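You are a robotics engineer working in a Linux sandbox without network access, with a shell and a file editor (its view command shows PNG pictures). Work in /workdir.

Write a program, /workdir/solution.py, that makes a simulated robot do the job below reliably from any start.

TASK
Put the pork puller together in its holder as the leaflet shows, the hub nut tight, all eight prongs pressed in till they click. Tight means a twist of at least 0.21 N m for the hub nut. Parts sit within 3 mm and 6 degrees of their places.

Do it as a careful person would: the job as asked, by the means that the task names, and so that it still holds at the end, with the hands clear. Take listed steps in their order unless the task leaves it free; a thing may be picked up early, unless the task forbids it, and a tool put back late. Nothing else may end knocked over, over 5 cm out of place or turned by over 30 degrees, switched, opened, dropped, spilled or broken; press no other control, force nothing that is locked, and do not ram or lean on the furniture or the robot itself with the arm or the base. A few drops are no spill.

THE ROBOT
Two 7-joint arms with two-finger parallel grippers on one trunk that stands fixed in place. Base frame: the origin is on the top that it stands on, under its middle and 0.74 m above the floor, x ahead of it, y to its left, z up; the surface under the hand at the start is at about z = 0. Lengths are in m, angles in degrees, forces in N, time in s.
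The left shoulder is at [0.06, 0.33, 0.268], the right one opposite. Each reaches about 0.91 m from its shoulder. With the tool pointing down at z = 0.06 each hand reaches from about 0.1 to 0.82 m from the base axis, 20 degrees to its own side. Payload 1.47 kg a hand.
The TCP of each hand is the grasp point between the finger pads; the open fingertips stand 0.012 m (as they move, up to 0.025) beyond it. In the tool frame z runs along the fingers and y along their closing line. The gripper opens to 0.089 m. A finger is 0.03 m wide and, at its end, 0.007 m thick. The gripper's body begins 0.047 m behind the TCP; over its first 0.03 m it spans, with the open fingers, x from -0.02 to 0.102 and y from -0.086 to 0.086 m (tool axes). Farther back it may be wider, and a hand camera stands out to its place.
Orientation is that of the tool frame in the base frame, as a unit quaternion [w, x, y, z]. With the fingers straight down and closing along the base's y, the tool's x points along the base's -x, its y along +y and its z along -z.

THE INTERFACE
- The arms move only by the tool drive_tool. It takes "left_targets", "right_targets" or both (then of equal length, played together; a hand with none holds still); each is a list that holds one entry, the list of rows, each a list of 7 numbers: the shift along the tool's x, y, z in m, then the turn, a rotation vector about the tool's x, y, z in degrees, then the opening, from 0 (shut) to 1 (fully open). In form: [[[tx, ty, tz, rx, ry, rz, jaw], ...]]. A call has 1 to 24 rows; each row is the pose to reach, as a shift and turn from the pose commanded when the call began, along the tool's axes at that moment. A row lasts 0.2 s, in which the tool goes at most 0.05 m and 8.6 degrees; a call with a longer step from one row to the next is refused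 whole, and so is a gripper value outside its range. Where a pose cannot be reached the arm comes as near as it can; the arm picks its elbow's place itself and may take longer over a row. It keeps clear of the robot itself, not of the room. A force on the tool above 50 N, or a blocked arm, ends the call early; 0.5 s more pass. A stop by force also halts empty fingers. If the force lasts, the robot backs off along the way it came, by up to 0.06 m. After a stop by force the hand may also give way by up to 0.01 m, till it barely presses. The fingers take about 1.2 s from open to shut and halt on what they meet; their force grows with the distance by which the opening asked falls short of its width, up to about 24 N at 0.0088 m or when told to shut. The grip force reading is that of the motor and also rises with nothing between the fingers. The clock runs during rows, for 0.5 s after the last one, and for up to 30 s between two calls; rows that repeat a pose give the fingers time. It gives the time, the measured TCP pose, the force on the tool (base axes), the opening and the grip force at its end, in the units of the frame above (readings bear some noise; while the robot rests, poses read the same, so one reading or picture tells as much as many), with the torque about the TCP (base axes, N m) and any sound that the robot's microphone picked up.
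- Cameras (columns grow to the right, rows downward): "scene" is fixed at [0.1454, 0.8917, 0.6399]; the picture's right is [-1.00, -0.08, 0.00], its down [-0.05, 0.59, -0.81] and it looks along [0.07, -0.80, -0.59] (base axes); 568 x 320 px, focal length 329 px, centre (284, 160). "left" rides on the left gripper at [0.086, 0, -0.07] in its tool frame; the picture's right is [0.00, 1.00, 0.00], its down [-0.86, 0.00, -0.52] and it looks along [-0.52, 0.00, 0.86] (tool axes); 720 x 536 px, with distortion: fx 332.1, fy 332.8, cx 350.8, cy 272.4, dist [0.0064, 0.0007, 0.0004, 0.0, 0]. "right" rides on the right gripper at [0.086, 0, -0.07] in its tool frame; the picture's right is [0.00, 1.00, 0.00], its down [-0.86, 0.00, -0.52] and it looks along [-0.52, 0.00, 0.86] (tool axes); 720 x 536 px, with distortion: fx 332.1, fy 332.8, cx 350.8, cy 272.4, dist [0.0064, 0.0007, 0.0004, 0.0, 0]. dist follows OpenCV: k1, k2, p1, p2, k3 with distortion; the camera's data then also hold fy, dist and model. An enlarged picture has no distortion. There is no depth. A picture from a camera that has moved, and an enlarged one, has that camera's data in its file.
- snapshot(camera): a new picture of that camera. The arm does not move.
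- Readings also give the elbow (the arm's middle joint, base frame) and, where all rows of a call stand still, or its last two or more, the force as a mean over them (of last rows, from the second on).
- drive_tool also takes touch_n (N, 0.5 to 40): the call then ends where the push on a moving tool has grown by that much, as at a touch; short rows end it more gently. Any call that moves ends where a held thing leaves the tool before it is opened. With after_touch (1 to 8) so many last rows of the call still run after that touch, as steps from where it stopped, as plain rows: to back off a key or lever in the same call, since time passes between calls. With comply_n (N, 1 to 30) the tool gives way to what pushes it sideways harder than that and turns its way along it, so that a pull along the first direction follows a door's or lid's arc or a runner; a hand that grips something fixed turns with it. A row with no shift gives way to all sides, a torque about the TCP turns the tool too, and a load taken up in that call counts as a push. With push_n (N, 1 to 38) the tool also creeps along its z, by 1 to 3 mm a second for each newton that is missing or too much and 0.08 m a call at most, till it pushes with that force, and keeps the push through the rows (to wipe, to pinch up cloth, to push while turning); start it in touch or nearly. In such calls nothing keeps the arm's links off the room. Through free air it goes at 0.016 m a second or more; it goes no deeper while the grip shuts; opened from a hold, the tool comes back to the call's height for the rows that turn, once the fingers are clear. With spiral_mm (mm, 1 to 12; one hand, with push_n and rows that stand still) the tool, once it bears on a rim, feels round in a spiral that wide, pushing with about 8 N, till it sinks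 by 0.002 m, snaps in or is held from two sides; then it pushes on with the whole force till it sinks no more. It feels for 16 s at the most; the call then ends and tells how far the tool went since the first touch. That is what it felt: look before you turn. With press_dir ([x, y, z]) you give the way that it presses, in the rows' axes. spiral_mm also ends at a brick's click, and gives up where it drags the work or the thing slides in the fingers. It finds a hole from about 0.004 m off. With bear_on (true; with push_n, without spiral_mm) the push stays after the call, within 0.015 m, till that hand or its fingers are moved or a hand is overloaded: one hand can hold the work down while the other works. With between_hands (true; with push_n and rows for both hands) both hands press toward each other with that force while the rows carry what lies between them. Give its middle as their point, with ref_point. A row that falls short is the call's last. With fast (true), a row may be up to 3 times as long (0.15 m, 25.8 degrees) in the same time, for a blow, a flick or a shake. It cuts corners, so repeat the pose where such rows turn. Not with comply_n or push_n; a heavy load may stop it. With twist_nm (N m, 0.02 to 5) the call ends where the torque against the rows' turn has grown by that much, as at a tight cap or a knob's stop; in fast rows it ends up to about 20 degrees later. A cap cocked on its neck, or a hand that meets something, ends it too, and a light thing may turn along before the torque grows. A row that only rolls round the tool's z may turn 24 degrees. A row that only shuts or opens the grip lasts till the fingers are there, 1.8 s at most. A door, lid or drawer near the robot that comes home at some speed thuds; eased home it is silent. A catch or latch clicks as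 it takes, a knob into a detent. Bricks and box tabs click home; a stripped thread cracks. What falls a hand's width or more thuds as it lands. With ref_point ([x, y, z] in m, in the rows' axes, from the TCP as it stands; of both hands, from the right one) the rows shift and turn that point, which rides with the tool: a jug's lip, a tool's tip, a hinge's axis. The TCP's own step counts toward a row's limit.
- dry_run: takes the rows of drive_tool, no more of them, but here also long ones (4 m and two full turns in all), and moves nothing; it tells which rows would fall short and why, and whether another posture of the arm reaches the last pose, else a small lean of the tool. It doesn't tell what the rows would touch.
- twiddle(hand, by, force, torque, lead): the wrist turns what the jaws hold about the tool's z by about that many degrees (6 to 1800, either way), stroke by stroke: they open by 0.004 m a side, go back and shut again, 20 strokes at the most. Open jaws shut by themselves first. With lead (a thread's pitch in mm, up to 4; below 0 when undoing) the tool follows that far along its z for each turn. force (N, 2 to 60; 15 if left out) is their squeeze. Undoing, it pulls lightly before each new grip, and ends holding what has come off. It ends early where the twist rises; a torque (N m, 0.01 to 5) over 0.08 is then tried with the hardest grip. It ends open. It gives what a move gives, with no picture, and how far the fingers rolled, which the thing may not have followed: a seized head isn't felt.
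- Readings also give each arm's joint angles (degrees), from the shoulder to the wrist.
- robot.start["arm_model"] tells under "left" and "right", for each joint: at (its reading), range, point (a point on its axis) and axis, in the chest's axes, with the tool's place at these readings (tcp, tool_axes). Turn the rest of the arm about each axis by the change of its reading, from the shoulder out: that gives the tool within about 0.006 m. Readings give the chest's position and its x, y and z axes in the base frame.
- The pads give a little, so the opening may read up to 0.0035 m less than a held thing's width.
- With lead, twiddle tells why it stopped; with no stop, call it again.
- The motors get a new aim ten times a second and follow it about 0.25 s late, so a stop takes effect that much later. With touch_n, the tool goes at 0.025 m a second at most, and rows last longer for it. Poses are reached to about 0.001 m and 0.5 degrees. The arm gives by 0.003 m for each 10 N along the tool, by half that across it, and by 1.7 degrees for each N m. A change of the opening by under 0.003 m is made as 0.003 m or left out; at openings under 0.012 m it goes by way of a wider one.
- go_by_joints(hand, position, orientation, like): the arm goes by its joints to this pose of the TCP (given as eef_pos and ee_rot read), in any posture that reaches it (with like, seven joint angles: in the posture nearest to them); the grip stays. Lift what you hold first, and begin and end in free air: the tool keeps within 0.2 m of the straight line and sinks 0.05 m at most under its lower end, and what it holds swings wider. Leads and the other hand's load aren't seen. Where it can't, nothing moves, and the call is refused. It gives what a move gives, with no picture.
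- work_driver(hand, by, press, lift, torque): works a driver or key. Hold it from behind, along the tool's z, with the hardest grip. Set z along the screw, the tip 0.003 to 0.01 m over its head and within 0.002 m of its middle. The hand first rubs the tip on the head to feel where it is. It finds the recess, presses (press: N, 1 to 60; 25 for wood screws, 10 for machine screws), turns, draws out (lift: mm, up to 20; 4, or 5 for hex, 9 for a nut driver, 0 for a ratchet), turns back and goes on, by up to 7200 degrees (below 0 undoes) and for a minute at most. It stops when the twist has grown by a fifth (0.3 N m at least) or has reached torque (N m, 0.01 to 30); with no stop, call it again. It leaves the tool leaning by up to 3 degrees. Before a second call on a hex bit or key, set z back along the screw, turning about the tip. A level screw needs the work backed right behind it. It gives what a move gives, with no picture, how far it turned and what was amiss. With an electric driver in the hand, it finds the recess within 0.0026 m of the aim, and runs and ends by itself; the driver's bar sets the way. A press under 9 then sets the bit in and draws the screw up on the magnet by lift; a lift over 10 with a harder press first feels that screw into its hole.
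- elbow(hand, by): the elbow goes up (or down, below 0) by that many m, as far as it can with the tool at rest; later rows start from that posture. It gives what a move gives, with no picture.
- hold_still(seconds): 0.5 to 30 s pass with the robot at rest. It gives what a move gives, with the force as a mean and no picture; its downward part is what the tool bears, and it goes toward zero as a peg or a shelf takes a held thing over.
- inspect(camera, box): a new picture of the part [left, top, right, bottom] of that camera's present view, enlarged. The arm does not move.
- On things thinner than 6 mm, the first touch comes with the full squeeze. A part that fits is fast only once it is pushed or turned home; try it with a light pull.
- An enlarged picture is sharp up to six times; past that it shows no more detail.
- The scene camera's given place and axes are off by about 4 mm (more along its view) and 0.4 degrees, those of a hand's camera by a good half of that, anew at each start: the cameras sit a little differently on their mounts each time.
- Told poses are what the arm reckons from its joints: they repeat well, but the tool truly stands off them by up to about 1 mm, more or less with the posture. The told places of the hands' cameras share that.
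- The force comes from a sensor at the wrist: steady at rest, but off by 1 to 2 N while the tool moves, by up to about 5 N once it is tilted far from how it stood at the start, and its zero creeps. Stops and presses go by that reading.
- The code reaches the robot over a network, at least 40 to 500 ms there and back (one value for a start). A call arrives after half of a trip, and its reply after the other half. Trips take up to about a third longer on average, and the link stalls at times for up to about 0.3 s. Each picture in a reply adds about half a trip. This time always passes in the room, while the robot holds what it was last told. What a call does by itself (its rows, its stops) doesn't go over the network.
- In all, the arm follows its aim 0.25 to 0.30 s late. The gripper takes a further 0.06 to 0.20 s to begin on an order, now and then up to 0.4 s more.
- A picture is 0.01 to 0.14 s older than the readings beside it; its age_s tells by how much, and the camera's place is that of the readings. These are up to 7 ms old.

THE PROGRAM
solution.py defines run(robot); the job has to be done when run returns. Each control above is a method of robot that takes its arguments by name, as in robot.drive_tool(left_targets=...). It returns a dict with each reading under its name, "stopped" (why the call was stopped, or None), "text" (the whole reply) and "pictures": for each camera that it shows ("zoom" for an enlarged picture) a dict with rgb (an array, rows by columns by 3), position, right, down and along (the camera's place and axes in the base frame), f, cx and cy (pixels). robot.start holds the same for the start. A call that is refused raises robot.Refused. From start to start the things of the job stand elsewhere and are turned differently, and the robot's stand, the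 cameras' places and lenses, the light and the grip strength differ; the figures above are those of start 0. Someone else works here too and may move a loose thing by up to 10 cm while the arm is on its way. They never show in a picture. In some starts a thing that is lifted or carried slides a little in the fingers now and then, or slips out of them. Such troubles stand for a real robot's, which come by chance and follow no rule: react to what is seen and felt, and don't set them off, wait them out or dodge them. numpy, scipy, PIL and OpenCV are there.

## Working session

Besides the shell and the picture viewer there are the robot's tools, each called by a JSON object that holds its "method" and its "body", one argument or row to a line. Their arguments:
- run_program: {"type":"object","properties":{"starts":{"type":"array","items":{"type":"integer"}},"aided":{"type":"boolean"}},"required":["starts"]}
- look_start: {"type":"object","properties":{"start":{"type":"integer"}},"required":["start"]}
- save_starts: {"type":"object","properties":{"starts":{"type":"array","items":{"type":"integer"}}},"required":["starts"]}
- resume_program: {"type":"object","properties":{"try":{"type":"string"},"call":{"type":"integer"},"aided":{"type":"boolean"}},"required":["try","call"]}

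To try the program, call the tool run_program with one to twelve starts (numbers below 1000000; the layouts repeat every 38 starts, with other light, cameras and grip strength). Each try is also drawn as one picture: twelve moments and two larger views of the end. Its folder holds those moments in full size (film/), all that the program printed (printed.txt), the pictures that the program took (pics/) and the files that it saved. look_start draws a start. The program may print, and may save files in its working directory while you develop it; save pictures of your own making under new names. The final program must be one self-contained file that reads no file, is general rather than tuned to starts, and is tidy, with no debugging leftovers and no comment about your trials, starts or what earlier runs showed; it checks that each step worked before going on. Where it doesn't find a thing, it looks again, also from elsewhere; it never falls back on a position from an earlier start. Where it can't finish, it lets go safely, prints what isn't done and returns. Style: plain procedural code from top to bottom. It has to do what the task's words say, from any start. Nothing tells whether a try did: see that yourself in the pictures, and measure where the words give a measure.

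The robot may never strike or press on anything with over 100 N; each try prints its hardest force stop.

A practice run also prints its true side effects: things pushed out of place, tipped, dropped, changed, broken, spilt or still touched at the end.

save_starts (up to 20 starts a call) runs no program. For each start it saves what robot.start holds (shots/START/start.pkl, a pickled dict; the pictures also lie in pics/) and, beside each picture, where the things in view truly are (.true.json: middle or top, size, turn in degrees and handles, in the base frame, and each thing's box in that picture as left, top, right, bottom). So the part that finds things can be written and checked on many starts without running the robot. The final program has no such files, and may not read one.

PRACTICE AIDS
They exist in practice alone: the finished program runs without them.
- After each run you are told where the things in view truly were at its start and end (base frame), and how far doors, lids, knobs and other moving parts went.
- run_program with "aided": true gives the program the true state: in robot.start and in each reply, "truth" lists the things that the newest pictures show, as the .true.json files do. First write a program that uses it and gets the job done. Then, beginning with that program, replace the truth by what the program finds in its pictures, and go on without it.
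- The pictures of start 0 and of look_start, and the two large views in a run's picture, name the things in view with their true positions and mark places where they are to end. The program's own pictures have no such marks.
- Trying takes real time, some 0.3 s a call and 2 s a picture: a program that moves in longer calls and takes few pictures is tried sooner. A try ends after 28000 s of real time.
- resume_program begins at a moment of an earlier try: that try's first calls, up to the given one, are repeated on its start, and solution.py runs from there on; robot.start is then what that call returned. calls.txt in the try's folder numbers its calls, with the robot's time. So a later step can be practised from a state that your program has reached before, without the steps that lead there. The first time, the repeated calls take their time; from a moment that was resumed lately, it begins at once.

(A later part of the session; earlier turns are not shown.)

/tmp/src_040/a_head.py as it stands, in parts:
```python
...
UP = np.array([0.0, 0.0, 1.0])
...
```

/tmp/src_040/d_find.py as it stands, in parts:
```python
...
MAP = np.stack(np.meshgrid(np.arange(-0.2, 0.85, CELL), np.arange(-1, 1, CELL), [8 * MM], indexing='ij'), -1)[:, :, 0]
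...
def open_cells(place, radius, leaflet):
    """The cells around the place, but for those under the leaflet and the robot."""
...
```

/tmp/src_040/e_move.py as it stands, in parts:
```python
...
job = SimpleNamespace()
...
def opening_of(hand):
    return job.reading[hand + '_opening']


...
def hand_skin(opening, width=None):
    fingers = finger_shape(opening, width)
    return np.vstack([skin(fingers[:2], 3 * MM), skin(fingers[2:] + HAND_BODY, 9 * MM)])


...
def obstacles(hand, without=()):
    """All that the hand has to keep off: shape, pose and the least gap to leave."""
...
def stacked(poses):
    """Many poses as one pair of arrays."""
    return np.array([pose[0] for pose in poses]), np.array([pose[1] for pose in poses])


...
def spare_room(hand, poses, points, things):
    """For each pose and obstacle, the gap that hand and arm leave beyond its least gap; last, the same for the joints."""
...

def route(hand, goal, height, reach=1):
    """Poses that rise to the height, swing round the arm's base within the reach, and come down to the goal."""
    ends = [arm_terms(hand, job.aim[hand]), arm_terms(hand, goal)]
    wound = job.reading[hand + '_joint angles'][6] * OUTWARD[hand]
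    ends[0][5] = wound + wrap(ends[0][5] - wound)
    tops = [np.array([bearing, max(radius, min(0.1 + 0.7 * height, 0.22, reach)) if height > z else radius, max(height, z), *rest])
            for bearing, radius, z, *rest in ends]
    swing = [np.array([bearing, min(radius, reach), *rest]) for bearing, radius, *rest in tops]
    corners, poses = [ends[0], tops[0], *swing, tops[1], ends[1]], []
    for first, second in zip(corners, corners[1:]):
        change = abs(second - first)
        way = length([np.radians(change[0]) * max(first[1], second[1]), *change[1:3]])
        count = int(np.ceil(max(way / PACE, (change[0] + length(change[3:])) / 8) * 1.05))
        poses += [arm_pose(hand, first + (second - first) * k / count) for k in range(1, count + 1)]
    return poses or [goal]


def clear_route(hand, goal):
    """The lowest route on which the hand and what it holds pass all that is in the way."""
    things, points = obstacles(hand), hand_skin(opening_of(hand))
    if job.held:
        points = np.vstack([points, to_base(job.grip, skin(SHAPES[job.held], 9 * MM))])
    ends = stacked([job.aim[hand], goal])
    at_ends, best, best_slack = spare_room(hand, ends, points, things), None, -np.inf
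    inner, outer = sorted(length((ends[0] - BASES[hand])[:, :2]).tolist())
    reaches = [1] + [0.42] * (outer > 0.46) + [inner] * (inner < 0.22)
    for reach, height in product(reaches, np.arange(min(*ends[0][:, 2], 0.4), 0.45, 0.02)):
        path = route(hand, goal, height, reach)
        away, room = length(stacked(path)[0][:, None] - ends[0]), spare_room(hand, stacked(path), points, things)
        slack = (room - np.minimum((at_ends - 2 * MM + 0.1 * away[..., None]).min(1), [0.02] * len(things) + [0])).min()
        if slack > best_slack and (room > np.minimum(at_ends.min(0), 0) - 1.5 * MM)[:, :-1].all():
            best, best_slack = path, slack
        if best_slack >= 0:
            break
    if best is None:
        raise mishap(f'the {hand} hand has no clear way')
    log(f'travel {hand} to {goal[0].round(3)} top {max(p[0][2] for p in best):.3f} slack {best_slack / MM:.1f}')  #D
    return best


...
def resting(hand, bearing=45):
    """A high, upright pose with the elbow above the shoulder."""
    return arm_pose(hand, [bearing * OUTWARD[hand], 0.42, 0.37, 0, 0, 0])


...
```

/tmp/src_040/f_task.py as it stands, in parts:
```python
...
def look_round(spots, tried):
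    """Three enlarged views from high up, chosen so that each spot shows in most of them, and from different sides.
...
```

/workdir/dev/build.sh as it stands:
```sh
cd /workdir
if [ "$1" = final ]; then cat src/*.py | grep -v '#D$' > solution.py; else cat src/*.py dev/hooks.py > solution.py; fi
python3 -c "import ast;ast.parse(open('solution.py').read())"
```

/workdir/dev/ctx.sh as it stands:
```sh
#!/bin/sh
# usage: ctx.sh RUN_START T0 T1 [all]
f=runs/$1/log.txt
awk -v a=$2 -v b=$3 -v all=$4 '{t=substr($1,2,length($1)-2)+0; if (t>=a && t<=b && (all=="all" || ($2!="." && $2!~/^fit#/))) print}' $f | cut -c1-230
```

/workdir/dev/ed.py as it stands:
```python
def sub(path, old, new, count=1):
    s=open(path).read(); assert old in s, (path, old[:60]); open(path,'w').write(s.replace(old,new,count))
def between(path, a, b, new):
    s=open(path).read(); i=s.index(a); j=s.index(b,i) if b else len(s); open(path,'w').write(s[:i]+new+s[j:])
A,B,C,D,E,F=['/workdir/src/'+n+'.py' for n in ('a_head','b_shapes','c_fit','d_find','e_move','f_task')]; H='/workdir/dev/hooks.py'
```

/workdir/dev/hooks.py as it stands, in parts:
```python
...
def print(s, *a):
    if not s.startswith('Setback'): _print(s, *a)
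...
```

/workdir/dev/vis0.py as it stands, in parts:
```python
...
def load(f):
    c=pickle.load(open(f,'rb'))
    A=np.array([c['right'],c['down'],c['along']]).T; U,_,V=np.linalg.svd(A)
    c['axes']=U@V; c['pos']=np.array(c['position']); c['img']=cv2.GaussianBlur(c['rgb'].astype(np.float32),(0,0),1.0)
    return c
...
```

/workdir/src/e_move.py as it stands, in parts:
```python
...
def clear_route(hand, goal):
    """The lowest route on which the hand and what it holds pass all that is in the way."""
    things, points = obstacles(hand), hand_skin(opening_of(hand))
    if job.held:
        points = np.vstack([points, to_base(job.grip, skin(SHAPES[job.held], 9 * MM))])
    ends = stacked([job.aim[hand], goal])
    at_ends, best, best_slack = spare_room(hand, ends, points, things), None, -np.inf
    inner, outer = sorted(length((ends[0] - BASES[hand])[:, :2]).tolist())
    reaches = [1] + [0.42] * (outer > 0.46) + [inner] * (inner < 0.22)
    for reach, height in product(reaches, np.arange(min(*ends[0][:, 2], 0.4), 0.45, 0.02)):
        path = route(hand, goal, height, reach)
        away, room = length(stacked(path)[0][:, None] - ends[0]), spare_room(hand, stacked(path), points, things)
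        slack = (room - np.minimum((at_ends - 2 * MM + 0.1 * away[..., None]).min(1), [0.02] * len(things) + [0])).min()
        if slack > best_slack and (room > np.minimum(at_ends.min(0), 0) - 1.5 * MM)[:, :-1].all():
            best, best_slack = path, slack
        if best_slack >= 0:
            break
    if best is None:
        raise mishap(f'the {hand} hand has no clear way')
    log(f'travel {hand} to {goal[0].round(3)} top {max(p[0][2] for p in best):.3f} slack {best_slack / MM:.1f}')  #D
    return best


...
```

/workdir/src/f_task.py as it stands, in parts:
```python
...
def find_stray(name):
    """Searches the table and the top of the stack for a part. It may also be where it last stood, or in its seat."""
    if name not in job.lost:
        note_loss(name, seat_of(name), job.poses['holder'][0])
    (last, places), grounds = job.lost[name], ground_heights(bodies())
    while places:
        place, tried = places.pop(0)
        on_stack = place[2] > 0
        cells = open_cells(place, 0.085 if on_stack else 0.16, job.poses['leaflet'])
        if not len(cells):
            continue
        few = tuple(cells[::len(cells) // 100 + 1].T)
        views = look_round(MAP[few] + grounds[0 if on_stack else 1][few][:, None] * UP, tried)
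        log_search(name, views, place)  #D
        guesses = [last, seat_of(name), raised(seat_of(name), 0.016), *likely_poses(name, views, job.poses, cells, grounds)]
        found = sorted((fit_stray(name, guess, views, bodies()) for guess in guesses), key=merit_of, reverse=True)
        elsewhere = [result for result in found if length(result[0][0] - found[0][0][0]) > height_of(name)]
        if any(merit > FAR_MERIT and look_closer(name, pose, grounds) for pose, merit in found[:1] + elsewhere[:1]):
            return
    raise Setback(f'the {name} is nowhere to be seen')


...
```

```bash
cd /workdir; sh dev/ctx.sh 043_start238 605 880 all | grep -v "   lead\|   stray\|fit#" | cut -c1-200 | head -120
```

```text
[607]       . r n2 (208.1 -314.2 104.4 y10.5 t159.6) err [-0.1  -0.84  0.46] [-0.16  0.35 -0.2 ] F[-0.3 -0.3  0.1] o12.5 J[ 12 -39  -4 170  -4  69   0] 
[609]       . r n1 (208.3 -313.4 134.5 y10.7 t160.1) err [ 0.1  -0.04  0.56] [ 0.35 -0.08 -0.17] F[-0.3 -0.3  0.2] o12.5 J[ 12 -44  -4 167  -3  77   0] 
[609]    slide [-0.    1.43 -1.43] [-0.34 -0.39 -0.  ] q0.63
[609] travel right to [ 0.24 -0.02  0.23] top 0.254 slack 2.0
[612]    ! heard: thud
[612]    ! stopped in row 12 (right hand): the held thing left the tool; the commanded pose is now the measured one
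[612]       . r n22 (301.7 -189.8 254.0 y65.7 t164.1) err [  63.58 -167.79   26.68] [  3.78   1.38 -69.75] F[-0.2 -0.1  0.6] o0.0 J[ 30 -26   5 136  -5  84 -29] STOP
[612] SETBACK the short prong 2 slipped out of the fingers
[617]       . r n2 (301.6 -190.4 314.0 y65.8 t164.1) err [-0.3 -0.5  0. ] [ 0.06 -0.1   0.01] F[-0.2  0.   0.3] o12.0 J[ 30 -27   5 127  -5  93 -31] 
[617] === short prong 2 state09 call 304
[620] travel right to [ 0.25 -0.22  0.37] top 0.370 slack 5.0
[622]       . r n8 (250.2 -219.7 370.2 y29.7 t149.0) err [-0.33  0.3   0.2 ] [ 0.05  0.03 -0.27] F[ 0.2 -0.4  0.4] o88.8 J[ 22 -80   2 153   5  75  -5] 
[622] travel right to [ 0.48 -0.33  0.37] top 0.370 slack 5.0
[625]       . r n9 (480.4 -330.4 369.8 y0.1 t180.0) err [ 0.4 -0.4 -0.2] [0.   0.   0.11] F[-0.4  0.   0.1] o88.8 J[  6 -10  -5 105  -1  85   0] 
[625] travel right to [ 0.27 -0.39  0.37] top 0.370 slack 5.0
[628]       . r n7 (272.4 -386.6 369.9 y-15.2 t148.9) err [-0.1   0.34 -0.1 ] [ 0.01 -0.13 -0.14] F[ 0.  -0.3  0.7] o88.8 J[ -3 -80  -3 153  -8  76   9] 
[628] search03 short prong 2 round [ 276.83 -222.65    0.  ] views [62, 63, 64] truth []
[628] travel right to [ 0.48 -0.33  0.37] top 0.370 slack 5.0
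[635]       . r n7 (480.6 -329.0 370.2 y0.0 t180.0) err [0.6 1.  0.2] [-0.  0.  0.] F[ 0.  -0.3  0.2] o88.8 J[  6 -10  -5 105  -1  85   1] 
[635] travel right to [ 0.28 -0.33  0.37] top 0.370 slack 5.0
[637]       . r n6 (279.5 -329.8 369.6 y0.0 t149.0) err [-0.5  0.2 -0.4] [-0.11  0.04 -0.03] F[ 0.4 -0.6  0.3] o88.8 J[  5 -80  -1 153  -4  75   4] 
[637] travel right to [ 0.42 -0.12  0.37] top 0.370 slack 5.0
[640]       . r n9 (423.1 -119.6 370.6 y30.2 t179.8) err [-0.63  0.4   0.6 ] [-0.14  0.08  0.16] F[ 0.1 -0.1  0.4] o88.8 J[ 20 -11   8 105   1  85  -1] 
[640] search04 short prong 2 round [ 396.12 -285.27    5.64] views [65, 66, 67] truth []
[640] no plan of 0
[640] no plan of 0
[640] nudge short prong 2 cost -16.3 right from (402.3 -261.6 30.7 y-120.0 t149.0) by [-25.11 -91.62   0.  ]
[657] travel right to [ 0.39 -0.29  0.09] top 0.357 slack 5.0
[662]       . r n21 (386.2 -288.2 93.5 y-120.2 t149.1) err [-0.69  0.17 -0.58] [-0.03  0.18 -0.07] F[ 0.4 -0.5  0.5] o0.0 J[  2 -17  -5 164  56  31  68] 
[666]       . r n3 (402.7 -261.4 33.3 y-120.2 t148.8) err [0.36 0.21 2.65] [ 0.27  0.1  -0.05] F[ 0.2 -0.5  0.1] o0.0 J[  9   0  -3 157  84  25  46] STOP
[668]       . r n3 (395.0 -290.6 32.6 y-120.0 t148.7) err [17.77 62.63  1.95] [ 0.32 -0.04  0.09] F[ 0.5 -0.5  0.3] o0.0 J[  5   0  -6 158  79  27  44] STOP
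[672]       . r n4 (379.6 -314.5 95.6 y-119.8 t149.1) err [-0.74 -0.03 -0.43] [-0.2  -0.08  0.11] F[ 0.2 -0.4  0.1] o0.0 J[ -1 -19  -7 164  52  34  66] 
[672] SETBACK the short prong 2 is not where it was
[677]       . r n2 (379.5 -314.4 155.6 y-119.7 t149.1) err [-0.1  0.   0.1] [-0.04 -0.15 -0.04] F[ 0.1 -0.5 -0.1] o12.0 J[ -7 -30  -4 162  39  44  79] 
[677] === short prong 2 state10 call 326
[680] travel right to [ 0.28 -0.33  0.37] top 0.370 slack 5.0
[684]       . r n17 (280.6 -329.4 370.7 y-0.3 t149.0) err [0.6 0.6 0.7] [ 0.06  0.04 -0.22] F[-0.1 -0.5 -0.2] o88.8 J[  9 -79  -2 153  -7  75   8] 
[684] travel right to [ 0.48 -0.33  0.37] top 0.370 slack 5.0
[686]       . r n6 (480.6 -329.3 369.9 y-0.1 t179.7) err [ 0.6  0.7 -0.1] [-0.23  0.23 -0.11] F[-0.2 -0.3  0.5] o88.8 J[ 11 -10 -10 104  -2  85   2] 
[686] travel right to [ 0.42 -0.54  0.37] top 0.370 slack 5.0
[690]       . r n6 (424.5 -539.0 368.8 y-29.9 t179.8) err [ 0.77  1.   -1.2 ] [-0.22  0.06  0.09] F[-0.2 -0.1  0.3] o88.8 J[ -2 -12 -23 105  -5  85   4] 
[690] search05 short prong 2 round [ 388.9  -314.34    0.  ] views [68, 69, 70] truth []
[690] travel right to [ 0.39 -0.33  0.37] top 0.370 slack 5.0
[697]       . r n8 (390.0 -330.7 370.4 y-0.3 t148.8) err [ 0.  -0.7  0.4] [ 0.28 -0.21 -0.16] F[ 0.1 -0.5  0.3] o88.8 J[  9 -55  -6 147  -9  56   7] 
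[697] travel right to [ 0.25 -0.22  0.37] top 0.370 slack 5.0
[699]       . r n6 (249.9 -219.8 369.8 y30.2 t148.9) err [-0.63  0.2  -0.2 ] [ 0.07 -0.1   0.21] F[ 0.4 -0.6  0. ] o88.8 J[ 28 -80   0 153   1  75  -1] 
[699] travel right to [ 0.42 -0.12  0.37] top 0.370 slack 5.0
[702]       . r n6 (423.6 -120.7 370.8 y30.0 t179.9) err [-0.13 -0.7   0.8 ] [-0.03  0.11  0.02] F[-0.3 -0.1  0.1] o88.8 J[ 27 -10   2 105   0  85   0] 
[702] search06 short prong 2 round [ 390.19 -300.57    5.65] views [71, 72, 73] truth []
[702] no plan of 0
[702] no plan of 0
[702] travel right to [ 0.36 -0.63  0.37] top 0.370 slack 5.0
[721]       . r n15 (357.5 -626.1 369.8 y-44.8 t179.9) err [ 0.52  0.88 -0.2 ] [ 0.11 -0.04  0.23] F[-0.2 -0.2  0. ] o88.8 J[ -8 -13 -31 105  -6  86   6] 
[725] nudge short prong 2 cost -16.3 left from (391.6 -270.9 26.9 y-120.0 t158.0) by [-23.56 -92.03   0.  ]
[727] travel left to [ 0.37 -0.26  0.09] top 0.363 slack 4.7
[732]       . l n24 (568.9 28.2 216.1 y-72.1 t164.2) err [ 0.29  0.38 -1.03] [ 0.07 -0.26 -0.05] F[ 0.  -0.4 -1.1] o0.0 J[  3  17  33 103 -24  51 -22] 
[736]       . l n12 (369.6 -257.4 93.9 y-119.8 t157.9) err [1.39 0.01 0.21] [ 0.08 -0.13  0.21] F[-0.4 -0.4 -0.9] o0.0 J[ 37  40  33  94 -52  42 -21] 
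[741]       . l n3 (392.0 -271.1 26.8 y-119.9 t157.9) err [ 0.43 -0.2  -0.13] [ 0.11 -0.14  0.06] F[-0.2 -0.3 -0.9] o0.0 J[ 55  46   8  88 -36  30 -29] 
[745]       . l n3 (368.2 -362.9 26.5 y-119.9 t158.0) err [ 0.19  0.03 -0.43] [ 0.04 -0.02  0.14] F[ 0.1 -0.2 -0.9] o0.0 J[ 63  63  10  59 -33  44 -32] 
[750]       . l n4 (346.5 -346.4 94.4 y-120.1 t157.9) err [1.01 0.12 0.93] [-0.09 -0.02 -0.09] F[-0.2 -0.4 -0.9] o0.0 J[ 62  50  12  70 -32  46 -31] 
[750] SETBACK the short prong 2 is not where it was
[755]       . l n2 (345.8 -346.0 154.5 y-120.1 t157.9) err [-0.7  0.3  0.2] [-0.12 -0.07  0.05] F[-0.1 -0.4 -0.9] o12.0 J[ 62  46  13  67 -30  52 -34] 
[755] === short prong 2 state11 call 353
[755] SETBACK the left hand has no clear way
[760]       . l n2 (345.3 -346.1 214.6 y-120.1 t157.9) err [-0.5 -0.1  0.1] [0. 0. 0.] F[ 0.  -0.3 -1.1] o12.0 J[ 62  44  14  62 -28  60 -37] 
[760] === short prong 2 state12 call 354
[760] SETBACK the left hand has no clear way
[764]       . l n2 (346.0 -346.5 274.1 y-120.1 t157.9) err [ 0.7 -0.4 -0.5] [0. 0. 0.] F[-0.2 -0.4 -1.1] o12.0 J[ 63  45  15  51 -27  69 -40] 
[764] === short prong 2 state13 call 355
[764] SETBACK the left hand has no clear way
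[769]       . l n2 (346.2 -344.5 332.9 y-120.1 t157.9) err [ 0.2  2.  -1.2] [0. 0. 0.] F[-0.1 -0.5 -1. ] o12.0 J[ 68  53  14  26 -26  84 -46] 
[769] === short prong 2 state14 call 356
[769] SETBACK the left hand has no clear way
[771]       . l n1 (346.2 -344.5 333.1 y-120.1 t157.9) err [  0.    0.  -36.9] [0. 0. 0.] F[-0.2 -0.5 -0.9] o12.0 J[ 68  53  13  26 -26  84 -46] 
[771] === short prong 2 state15 call 357
[771] SETBACK the left hand has no clear way
[774]       . l n1 (345.6 -343.7 335.9 y-120.1 t157.9) err [ -0.6   0.8 -34.1] [0. 0. 0.] F[ 0.  -0.4 -1.1] o12.0 J[ 68  54  12  23 -25  86 -47] 
[774] === short prong 2 state16 call 358
[774] SETBACK the left hand has no clear way
[776]       . l n1 (345.5 -342.2 339.9 y-120.1 t157.9) err [ -0.1   1.5 -30.1] [0. 0. 0.] F[-0.3 -0.3 -1.1] o12.0 J[ 68  54  12  23 -25  86 -47] 
[776] === short prong 2 state17 call 359
[776] travel left to [0.36 0.63 0.37] top 0.370 slack -20.9
[783]       . l n24 (598.9 347.6 355.2 y-18.7 t171.8) err [-0.12 -0.5  -3.22] [-0.32  0.12  0.01] F[ 0.3 -0.1 -0.4] o12.0 J[ 11   7 -12  89  -3  76 -18] 
[786]       . l n15 (356.9 626.7 367.9 y45.0 t179.7) err [-0.07 -0.24 -2.1 ] [-0.19  0.17  0.03] F[ 0.1  0.2 -0.6] o12.0 J[-10 -12 -30 105  -6  85   5] 
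[789] travel right to [ 0.12 -0.54  0.37] top 0.370 slack 5.0
[792]       . r n8 (117.1 -543.0 371.2 y-74.8 t149.2) err [ 0.16 -0.5   1.2 ] [0.21 0.18 0.13] F[-0.4 -0.3  0.6] o88.8 J[-69 -79  -2 153  -4  75   4] 
[792] travel right to [ 0.17 -0.74  0.37] top 0.370 slack 5.0
[794]       . r n6 (168.3 -735.9 371.0 y-75.0 t179.8) err [-0.4  -0.21  1.  ] [ 0.16  0.02 -0.05] F[ 0.  -0.4  0.2] o88.8 J[-65 -10  -8 104  -1  86   1] 
[794] travel right to [ 0.36 -0.63  0.37] top 0.370 slack 5.0
[796]       . r n6 (356.9 -627.3 370.1 y-45.2 t179.6) err [-0.08 -0.32  0.1 ] [-0.27  0.24 -0.18] F[ 0.1 -0.1  0.4] o88.8 J[-49 -10   4 105   0  85   0] 
[796] search07 short prong 2 round [ 140. -550.    0.] views [74, 75, 76] truth []
[796] travel right to [ 0.47 -0.22  0.37] top 0.370 slack 5.0
[806]       . r n12 (466.4 -222.2 369.9 y15.1 t179.8) err [ 0.71 -0.9  -0.1 ] [0.1  0.13 0.06] F[-0.1 -0.5  0.2] o88.8 J[-26 -13  35 104   8  86  -7] 
[807] travel right to [ 0.27 -0.27  0.37] top 0.370 slack 5.0
[809]       . r n6 (272.9 -273.1 369.8 y14.8 t148.7) err [ 0.4  -0.04 -0.2 ] [ 0.29 -0.2  -0.02] F[-0.4 -0.8  0.1] o88.8 J[-14 -82   8 152  22  80 -23] 
[809] travel right to [ 0.47 -0.44  0.37] top 0.370 slack 5.0
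[813]       . r n9 (465.3 -437.2 370.5 y-15.1 t179.7) err [-0.39  1.5   0.5 ] [-0.08  0.24 -0.06] F[-0.3 -0.3  0.5] o88.8 J[-38 -11  20 105   3  86  -3] 
[813] search08 short prong 2 round [ 360. -110.    0.] views [77, 78, 79] truth []
[813] travel right to [ 0.35 -0.17  0.37] top 0.370 slack 5.0
[821]       . r n10 (346.1 -164.8 369.8 y29.8 t149.3) err [ 0.31  0.2  -0.2 ] [-0.15  0.24 -0.2 ] F[ 0.2 -0.6  0.3] o88.8 J[ -6 -59  21 145  31  64 -26] 
[821] travel right to [ 0.23 -0.04  0.37] top 0.370 slack 5.0
[823]       . r n5 (225.0 -45.1 369.1 y60.0 t149.1) err [-0.   -0.89 -0.9 ] [-0.19 -0.04 -0.04] F[ 0.1 -0.6  0.3] o88.8 J[ 12 -64  26 144  40  70 -34] 
[823] travel right to [ 0.39 -0.33  0.37] top 0.370 slack 5.0
[827]       . r n10 (390.7 -329.1 369.8 y0.0 t149.0) err [ 0.7  0.9 -0.2] [0.3  0.04 0.2 ] F[ 0.2 -0.5  0.3] o88.8 J[-24 -56  15 146  22  60 -18] 
[827] search09 short prong 2 round [ 580. -110.    0.] views [80, 81, 82] truth []
[827] travel right to [ 0.42 -0.54  0.37] top 0.370 slack 5.0
[833]       . r n9 (423.7 -539.4 370.1 y-29.9 t179.7) err [-0.03  0.6   0.1 ] [ 0.19 -0.17  0.09] F[-0.2  0.   0.5] o88.8 J[-46 -11  13 105   3  85  -2] 
[833] travel right to [ 0.48 -0.33  0.37] top 0.370 slack 5.0
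[835]       . r n6 (480.1 -329.8 369.8 y0.1 t179.7) err [ 0.1  0.2 -0.2] [-0.23 -0.11  0.11] F[-0.2  0.3  0.1] o88.8 J[-33 -12  29 105   6  85  -5] 
[835] travel right to [ 0.27 -0.27  0.37] top 0.370 slack 5.0
[838]       . r n7 (273.0 -273.3 370.1 y14.6 t149.2) err [ 0.5  -0.24  0.1 ] [ 0.07  0.25 -0.3 ] F[ 0.  -0.3  0.1] o88.8 J[-15 -81   9 152  22  81 -24] 
[838] search10 short prong 2 round [ 368.04 -391.73    0.  ] views [83, 84, 85] truth []
[838] travel right to [ 0.27 -0.39  0.37] top 0.370 slack 5.0
[845]       . r n4 (272.9 -387.5 370.1 y-14.8 t149.0) err [ 0.4  -0.56  0.1 ] [0.04 0.01 0.23] F[0.  0.1 0.3] o88.8 J[-32 -80   5 153  13  77 -14] 
[845] travel right to [ 0.47 -0.44  0.37] top 0.370 slack 5.0
[847]       . r n6 (465.8 -439.4 369.6 y-15.1 t179.9) err [ 0.11 -0.7  -0.4 ] [ 0.01  0.11 -0.06] F[-0.2 -0.1  0.1] o88.8 J[-38 -11  20 105   4  85  -3] 
[847] travel right to [ 0.25 -0.22  0.37] top 0.370 slack 5.0
[850]       . r n11 (250.5 -219.2 369.9 y30.1 t148.7) err [-0.03  0.8  -0.1 ] [-0.13 -0.39 -0.11] F[-0.1 -0.2  0.3] o88.8 J[ -5 -83  10 152  26  83 -28] 
[850] search11 short prong 2 round [ 322.81 -368.21    5.64] views [86, 87, 88] truth []
[850] no plan of 0
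```

```bash
cd /workdir; cat > /tmp/t2.py <<'E'
import sys,pickle,os
os.chdir('/tmp')
src=''.join(open(f'/workdir/src/{n}.py').read() for n in ('a_head','b_shapes','c_fit','d_find','e_move','f_task'))
src='\n'.join(l for l in src.split('\n') if not l.endswith('#D'))
exec(src)
np.set_printoptions(precision=1,suppress=True,linewidth=200)
calls,state=pickle.load(open('/workdir/runs/043_start238/state11.pkl','rb'))
vars(job).update(state)
hand='left'; goal=resting(hand)
things, points = obstacles(hand), hand_skin(opening_of(hand))
names=['table','wall','ownbase','mast','idle']+list(job.poses)+['joints']
ends = stacked([job.aim[hand], goal])
at=spare_room(hand, ends, points, things)
print({n:round(v*1e3,1) for n,v in zip(names,at[0]) if v<0.024})
for reach in (1,0.42):
  for h in (0.155,0.2,0.25,0.3,0.35,0.37,0.41,0.44):
    path=route(hand,goal,h,reach); room=spare_room(hand,stacked(path),points,things)
    print(reach,h,{n:(round(v*1e3,1),int(k)) for n,v,k in zip(names,room.min(0),room.argmin(0)) if v<0.005},len(path))
E
python3 /tmp/t2.py
```

```text
{'idle': np.float64(11.5)}
1 0.155 {'wall': (np.float64(-2.7), 21), 'leaflet': (np.float64(-4.0), 9)} 40
1 0.2 {'wall': (np.float64(-2.7), 22)} 41
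1 0.25 {'wall': (np.float64(-2.7), 23)} 42
1 0.3 {'wall': (np.float64(-2.7), 24), 'joints': (np.float64(-1.6), 3)} 43
1 0.35 {'wall': (np.float64(-2.7), 26), 'joints': (np.float64(-21.8), 5)} 45
1 0.37 {'wall': (np.float64(-2.7), 26), 'joints': (np.float64(-30.8), 5)} 45
1 0.41 {'wall': (np.float64(-2.7), 27), 'joints': (np.float64(-50.2), 6)} 48
1 0.44 {'wall': (np.float64(-2.7), 28), 'joints': (np.float64(-66.0), 7)} 49
0.42 0.155 {'idle': (np.float64(-3.0), 4), 'shaft': (np.float64(-2.0), 10), 'disc': (np.float64(-2.0), 7), 'nut': (np.float64(-2.0), 10), 'short prong 1': (np.float64(-2.0), 11)} 33
0.42 0.2 {'idle': (np.float64(-3.0), 5), 'short prong 1': (np.float64(-1.1), 12)} 34
0.42 0.25 {'idle': (np.float64(-3.0), 6)} 35
0.42 0.3 {'idle': (np.float64(-3.0), 7), 'joints': (np.float64(-1.6), 3)} 36
0.42 0.35 {'idle': (np.float64(-3.0), 9), 'joints': (np.float64(-21.8), 5)} 38
0.42 0.37 {'idle': (np.float64(-3.0), 9), 'joints': (np.float64(-30.8), 5)} 38
0.42 0.41 {'idle': (np.float64(-3.0), 10), 'joints': (np.float64(-50.2), 6)} 41
0.42 0.44 {'idle': (np.float64(-3.0), 11), 'joints': (np.float64(-66.0), 7)} 42
```

```bash
cd /workdir; python3 - <<'E'
exec(open('dev/ed.py').read())
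sub(E_:=E,"reaches = [1] + [0.42] * (outer > 0.46) + [inner] * (inner < 0.22)","reaches = [1] + [reach for reach in (0.58, 0.42) if outer > reach + 0.04] + [inner] * (inner < 0.22)")
sub(F,"""    while places:
        place, tried = places.pop(0)
        on_stack = place[2] > 0
        cells = open_cells(place, 0.085 if on_stack else 0.16, job.poses['leaflet'])
        if not len(cells):
            continue
        few = tuple(cells[::len(cells) // 100 + 1].T)
        views = look_round(MAP[few] + grounds[0 if on_stack else 1][few][:, None] * UP, tried)
""","""    while places:
        place, tried = places[0]
        on_stack = place[2] > 0
        cells = open_cells(place, 0.085 if on_stack else 0.16, job.poses['leaflet'])
        few = tuple(cells[::len(cells) // 100 + 1].T)
        views = look_round(MAP[few] + grounds[0 if on_stack else 1][few][:, None] * UP, tried) if len(cells) else []
        del places[0]
        if not views:
            continue
""")
E
sed -i 's/for reach in (1,0.42)/for reach in (0.58,)/' /tmp/t2.py; python3 /tmp/t2.py; cat dev/drops.py | head -40
```

```text
{'idle': np.float64(11.5)}
0.58 0.155 {'idle': (np.float64(-3.6), 5)} 37
0.58 0.2 {'idle': (np.float64(-3.6), 6)} 38
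0.58 0.25 {'idle': (np.float64(-3.6), 7)} 39
0.58 0.3 {'idle': (np.float64(-3.6), 8), 'joints': (np.float64(-1.6), 3)} 40
0.58 0.35 {'idle': (np.float64(-3.6), 10), 'joints': (np.float64(-21.8), 5)} 42
0.58 0.37 {'idle': (np.float64(-3.6), 10), 'joints': (np.float64(-30.8), 5)} 42
0.58 0.41 {'idle': (np.float64(-3.6), 11), 'joints': (np.float64(-50.2), 6)} 45
0.58 0.44 {'idle': (np.float64(-3.6), 12), 'joints': (np.float64(-66.0), 7)} 46
import sys,glob,re,pickle,numpy as np
for d in sorted(glob.glob(f'/workdir/runs/{sys.argv[1]}*')):
    L=open(d+'/log.txt').read().split('\n'); cur=None; st=d.split('start')[1]
    for l in L:
        if 'DROP' in l or (cur is None and '=== ' in l and 'prong' in l):
            if 'DROP' in l: cur=dict(drop=re.search(r'DROP (.*) at row (\d+) of (\d+)',l).groups(),ev=[],truth=None)
        elif cur is not None:
            m=re.match(r'\[\d+\] search(\d+) .* truth (.*)',l)
            if m:
                cur['ev'].append('s'+m.group(1))
                if cur['truth'] is None and m.group(2)!='[]': cur['truth']=re.sub(r'array|[\[\]\(\)]|\.0?|np\.float64| +',lambda x:' ' if x.group(0).isspace() else '',m.group(2))
            elif 'truth found' in l:
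                e=np.array(re.search(r'mine-true \[(.*?)\]',l).group(1).split(),float); t=re.search(r'tilt (.*)',l).group(1); cur['ev'].append(f'F{np.linalg.norm(e):.0f}mm t{t}')
            elif re.search(r'\] plan ',l): m=re.search(r'(seat|aside) cost (\S+) (\w)\w+ w(\d+) o\d+ lean (\S+)',l); cur['ev'].append(f'{m.group(1)}{float(m.group(2)):.0f}{m.group(3)}{m.group(5)}'+('E' if int(m.group(4))>40 else ''))
            elif 'SETBACK' in l and 'slipped' not in l or 'SETBACK' in l and cur['ev']:
                e='!'+re.sub(r'(the )?(short|long) prong \d ?|the ','',l.split('SETBACK ')[1])[:14]
                if e not in cur['ev'][-1:]: cur['ev'].append(e)
            elif 'OUTCOME' in l:
                n,k,c=cur['drop']; print(st,n[0]+n[-1],f'{k}/{c}','OK ' if l.endswith('ok') else 'BAD',(cur['truth'] or '')[:48],'|',' '.join(cur['ev'])[:130]); cur=None
```

```bash
cd /workdir; python3 - <<'E'
exec(open('dev/ed.py').read())
sub(E,'''def route(hand, goal, height, reach=1):
    """Poses that rise to the height, swing round the arm's base within the reach, and come down to the goal."""''',
'''def route(hand, goal, height, reach=1, ease=0):
    """Poses that rise to the height, swing round the arm's base within the reach, and come down to the goal.

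    Ease is the share of the swing, at either end, over which the arm is drawn in to that reach.
    """''')
sub(E,"for bearing, radius, *rest in tops]","for bearing, radius, *rest in np.array([[1 - ease, ease], [ease, 1 - ease]]) @ tops]")
sub(E,"    swing = [np.array([bearing, min(radius, reach), *rest]) for","    swing = [np.array([bearing, min(radius, reach), *rest])\n             for")
sub(E,"reaches = [1] + [reach for reach in (0.58, 0.42) if outer > reach + 0.04] + [inner] * (inner < 0.22)","swings = [(1, 0)] + [(0.42, 0), (0.42, 0.4)] * (outer > 0.46) + [(inner, 0)] * (inner < 0.22)")
sub(E,"for reach, height in product(reaches, np.arange","for swing, height in product(swings, np.arange")
sub(E,"path = route(hand, goal, height, reach)","path = route(hand, goal, height, *swing)")
E
sed -i 's/for reach in (0.58,)/for reach in (0.42,)/; s/route(hand,goal,h,reach)/route(hand,goal,h,reach,0.4)/' /tmp/t2.py; python3 /tmp/t2.py; sed -n '/^def route/,/^def in_reach/p' src/e_move.py
```

```text
{'idle': np.float64(11.5)}
0.42 0.155 {} 33
0.42 0.2 {} 34
0.42 0.25 {} 35
0.42 0.3 {'joints': (np.float64(-1.6), 3)} 36
0.42 0.35 {'joints': (np.float64(-21.8), 5)} 38
0.42 0.37 {'joints': (np.float64(-30.8), 5)} 38
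0.42 0.41 {'joints': (np.float64(-50.2), 6)} 41
0.42 0.44 {'joints': (np.float64(-66.0), 7)} 42
def route(hand, goal, height, reach=1, ease=0):
    """Poses that rise to the height, swing round the arm's base within the reach, and come down to the goal.

    Ease is the share of the swing, at either end, over which the arm is drawn in to that reach.
    """
    ends = [arm_terms(hand, job.aim[hand]), arm_terms(hand, goal)]
    wound = job.reading[hand + '_joint angles'][6] * OUTWARD[hand]
    ends[0][5] = wound + wrap(ends[0][5] - wound)
    tops = [np.array([bearing, max(radius, min(0.1 + 0.7 * height, 0.22, reach)) if height > z else radius, max(height, z), *rest])
            for bearing, radius, z, *rest in ends]
    swing = [np.array([bearing, min(radius, reach), *rest])
             for bearing, radius, *rest in np.array([[1 - ease, ease], [ease, 1 - ease]]) @ tops]
    corners, poses = [ends[0], tops[0], *swing, tops[1], ends[1]], []
    for first, second in zip(corners, corners[1:]):
        change = abs(second - first)
        way = length([np.radians(change[0]) * max(first[1], second[1]), *change[1:3]])
        count = int(np.ceil(max(way / PACE, (change[0] + length(change[3:])) / 8) * 1.05))
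        poses += [arm_pose(hand, first + (second - first) * k / count) for k in range(1, count + 1)]
    return poses or [goal]


def clear_route(hand, goal):
    """The lowest route on which the hand and what it holds pass all that is in the way."""
    things, points = obstacles(hand), hand_skin(opening_of(hand))
    if job.held:
        points = np.vstack([points, to_base(job.grip, skin(SHAPES[job.held], 9 * MM))])
    ends = stacked([job.aim[hand], goal])
    at_ends, best, best_slack = spare_room(hand, ends, points, things), None, -np.inf
    inner, outer = sorted(length((ends[0] - BASES[hand])[:, :2]).tolist())
    swings = [(1, 0)] + [(0.42, 0), (0.42, 0.4)] * (outer > 0.46) + [(inner, 0)] * (inner < 0.22)
    for swing, height in product(swings, np.arange(min(*ends[0][:, 2], 0.4), 0.45, 0.02)):
        path = route(hand, goal, height, *swing)
        away, room = length(stacked(path)[0][:, None] - ends[0]), spare_room(hand, stacked(path), points, things)
        slack = (room - np.minimum((at_ends - 2 * MM + 0.1 * away[..., None]).min(1), [0.02] * len(things) + [0])).min()
        if slack > best_slack and (room > np.minimum(at_ends.min(0), 0) - 1.5 * MM)[:, :-1].all():
            best, best_slack = path, slack
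        if best_slack >= 0:
            break
    if best is None:
        raise mishap(f'the {hand} hand has no clear way')
    log(f'travel {hand} to {goal[0].round(3)} top {max(p[0][2] for p in best):.3f} slack {best_slack / MM:.1f}')  #D
    return best


def in_reach(hand, goal):
```

```bash
cd /workdir; sh dev/build.sh; echo "DBG.drop=['short prong 1','short prong 3','long prong 1','long prong 2','long prong 4']; DBG.skip=True; DBG.seed=44; DBG.limit=2700" >> solution.py
```

```text
(no output)
```

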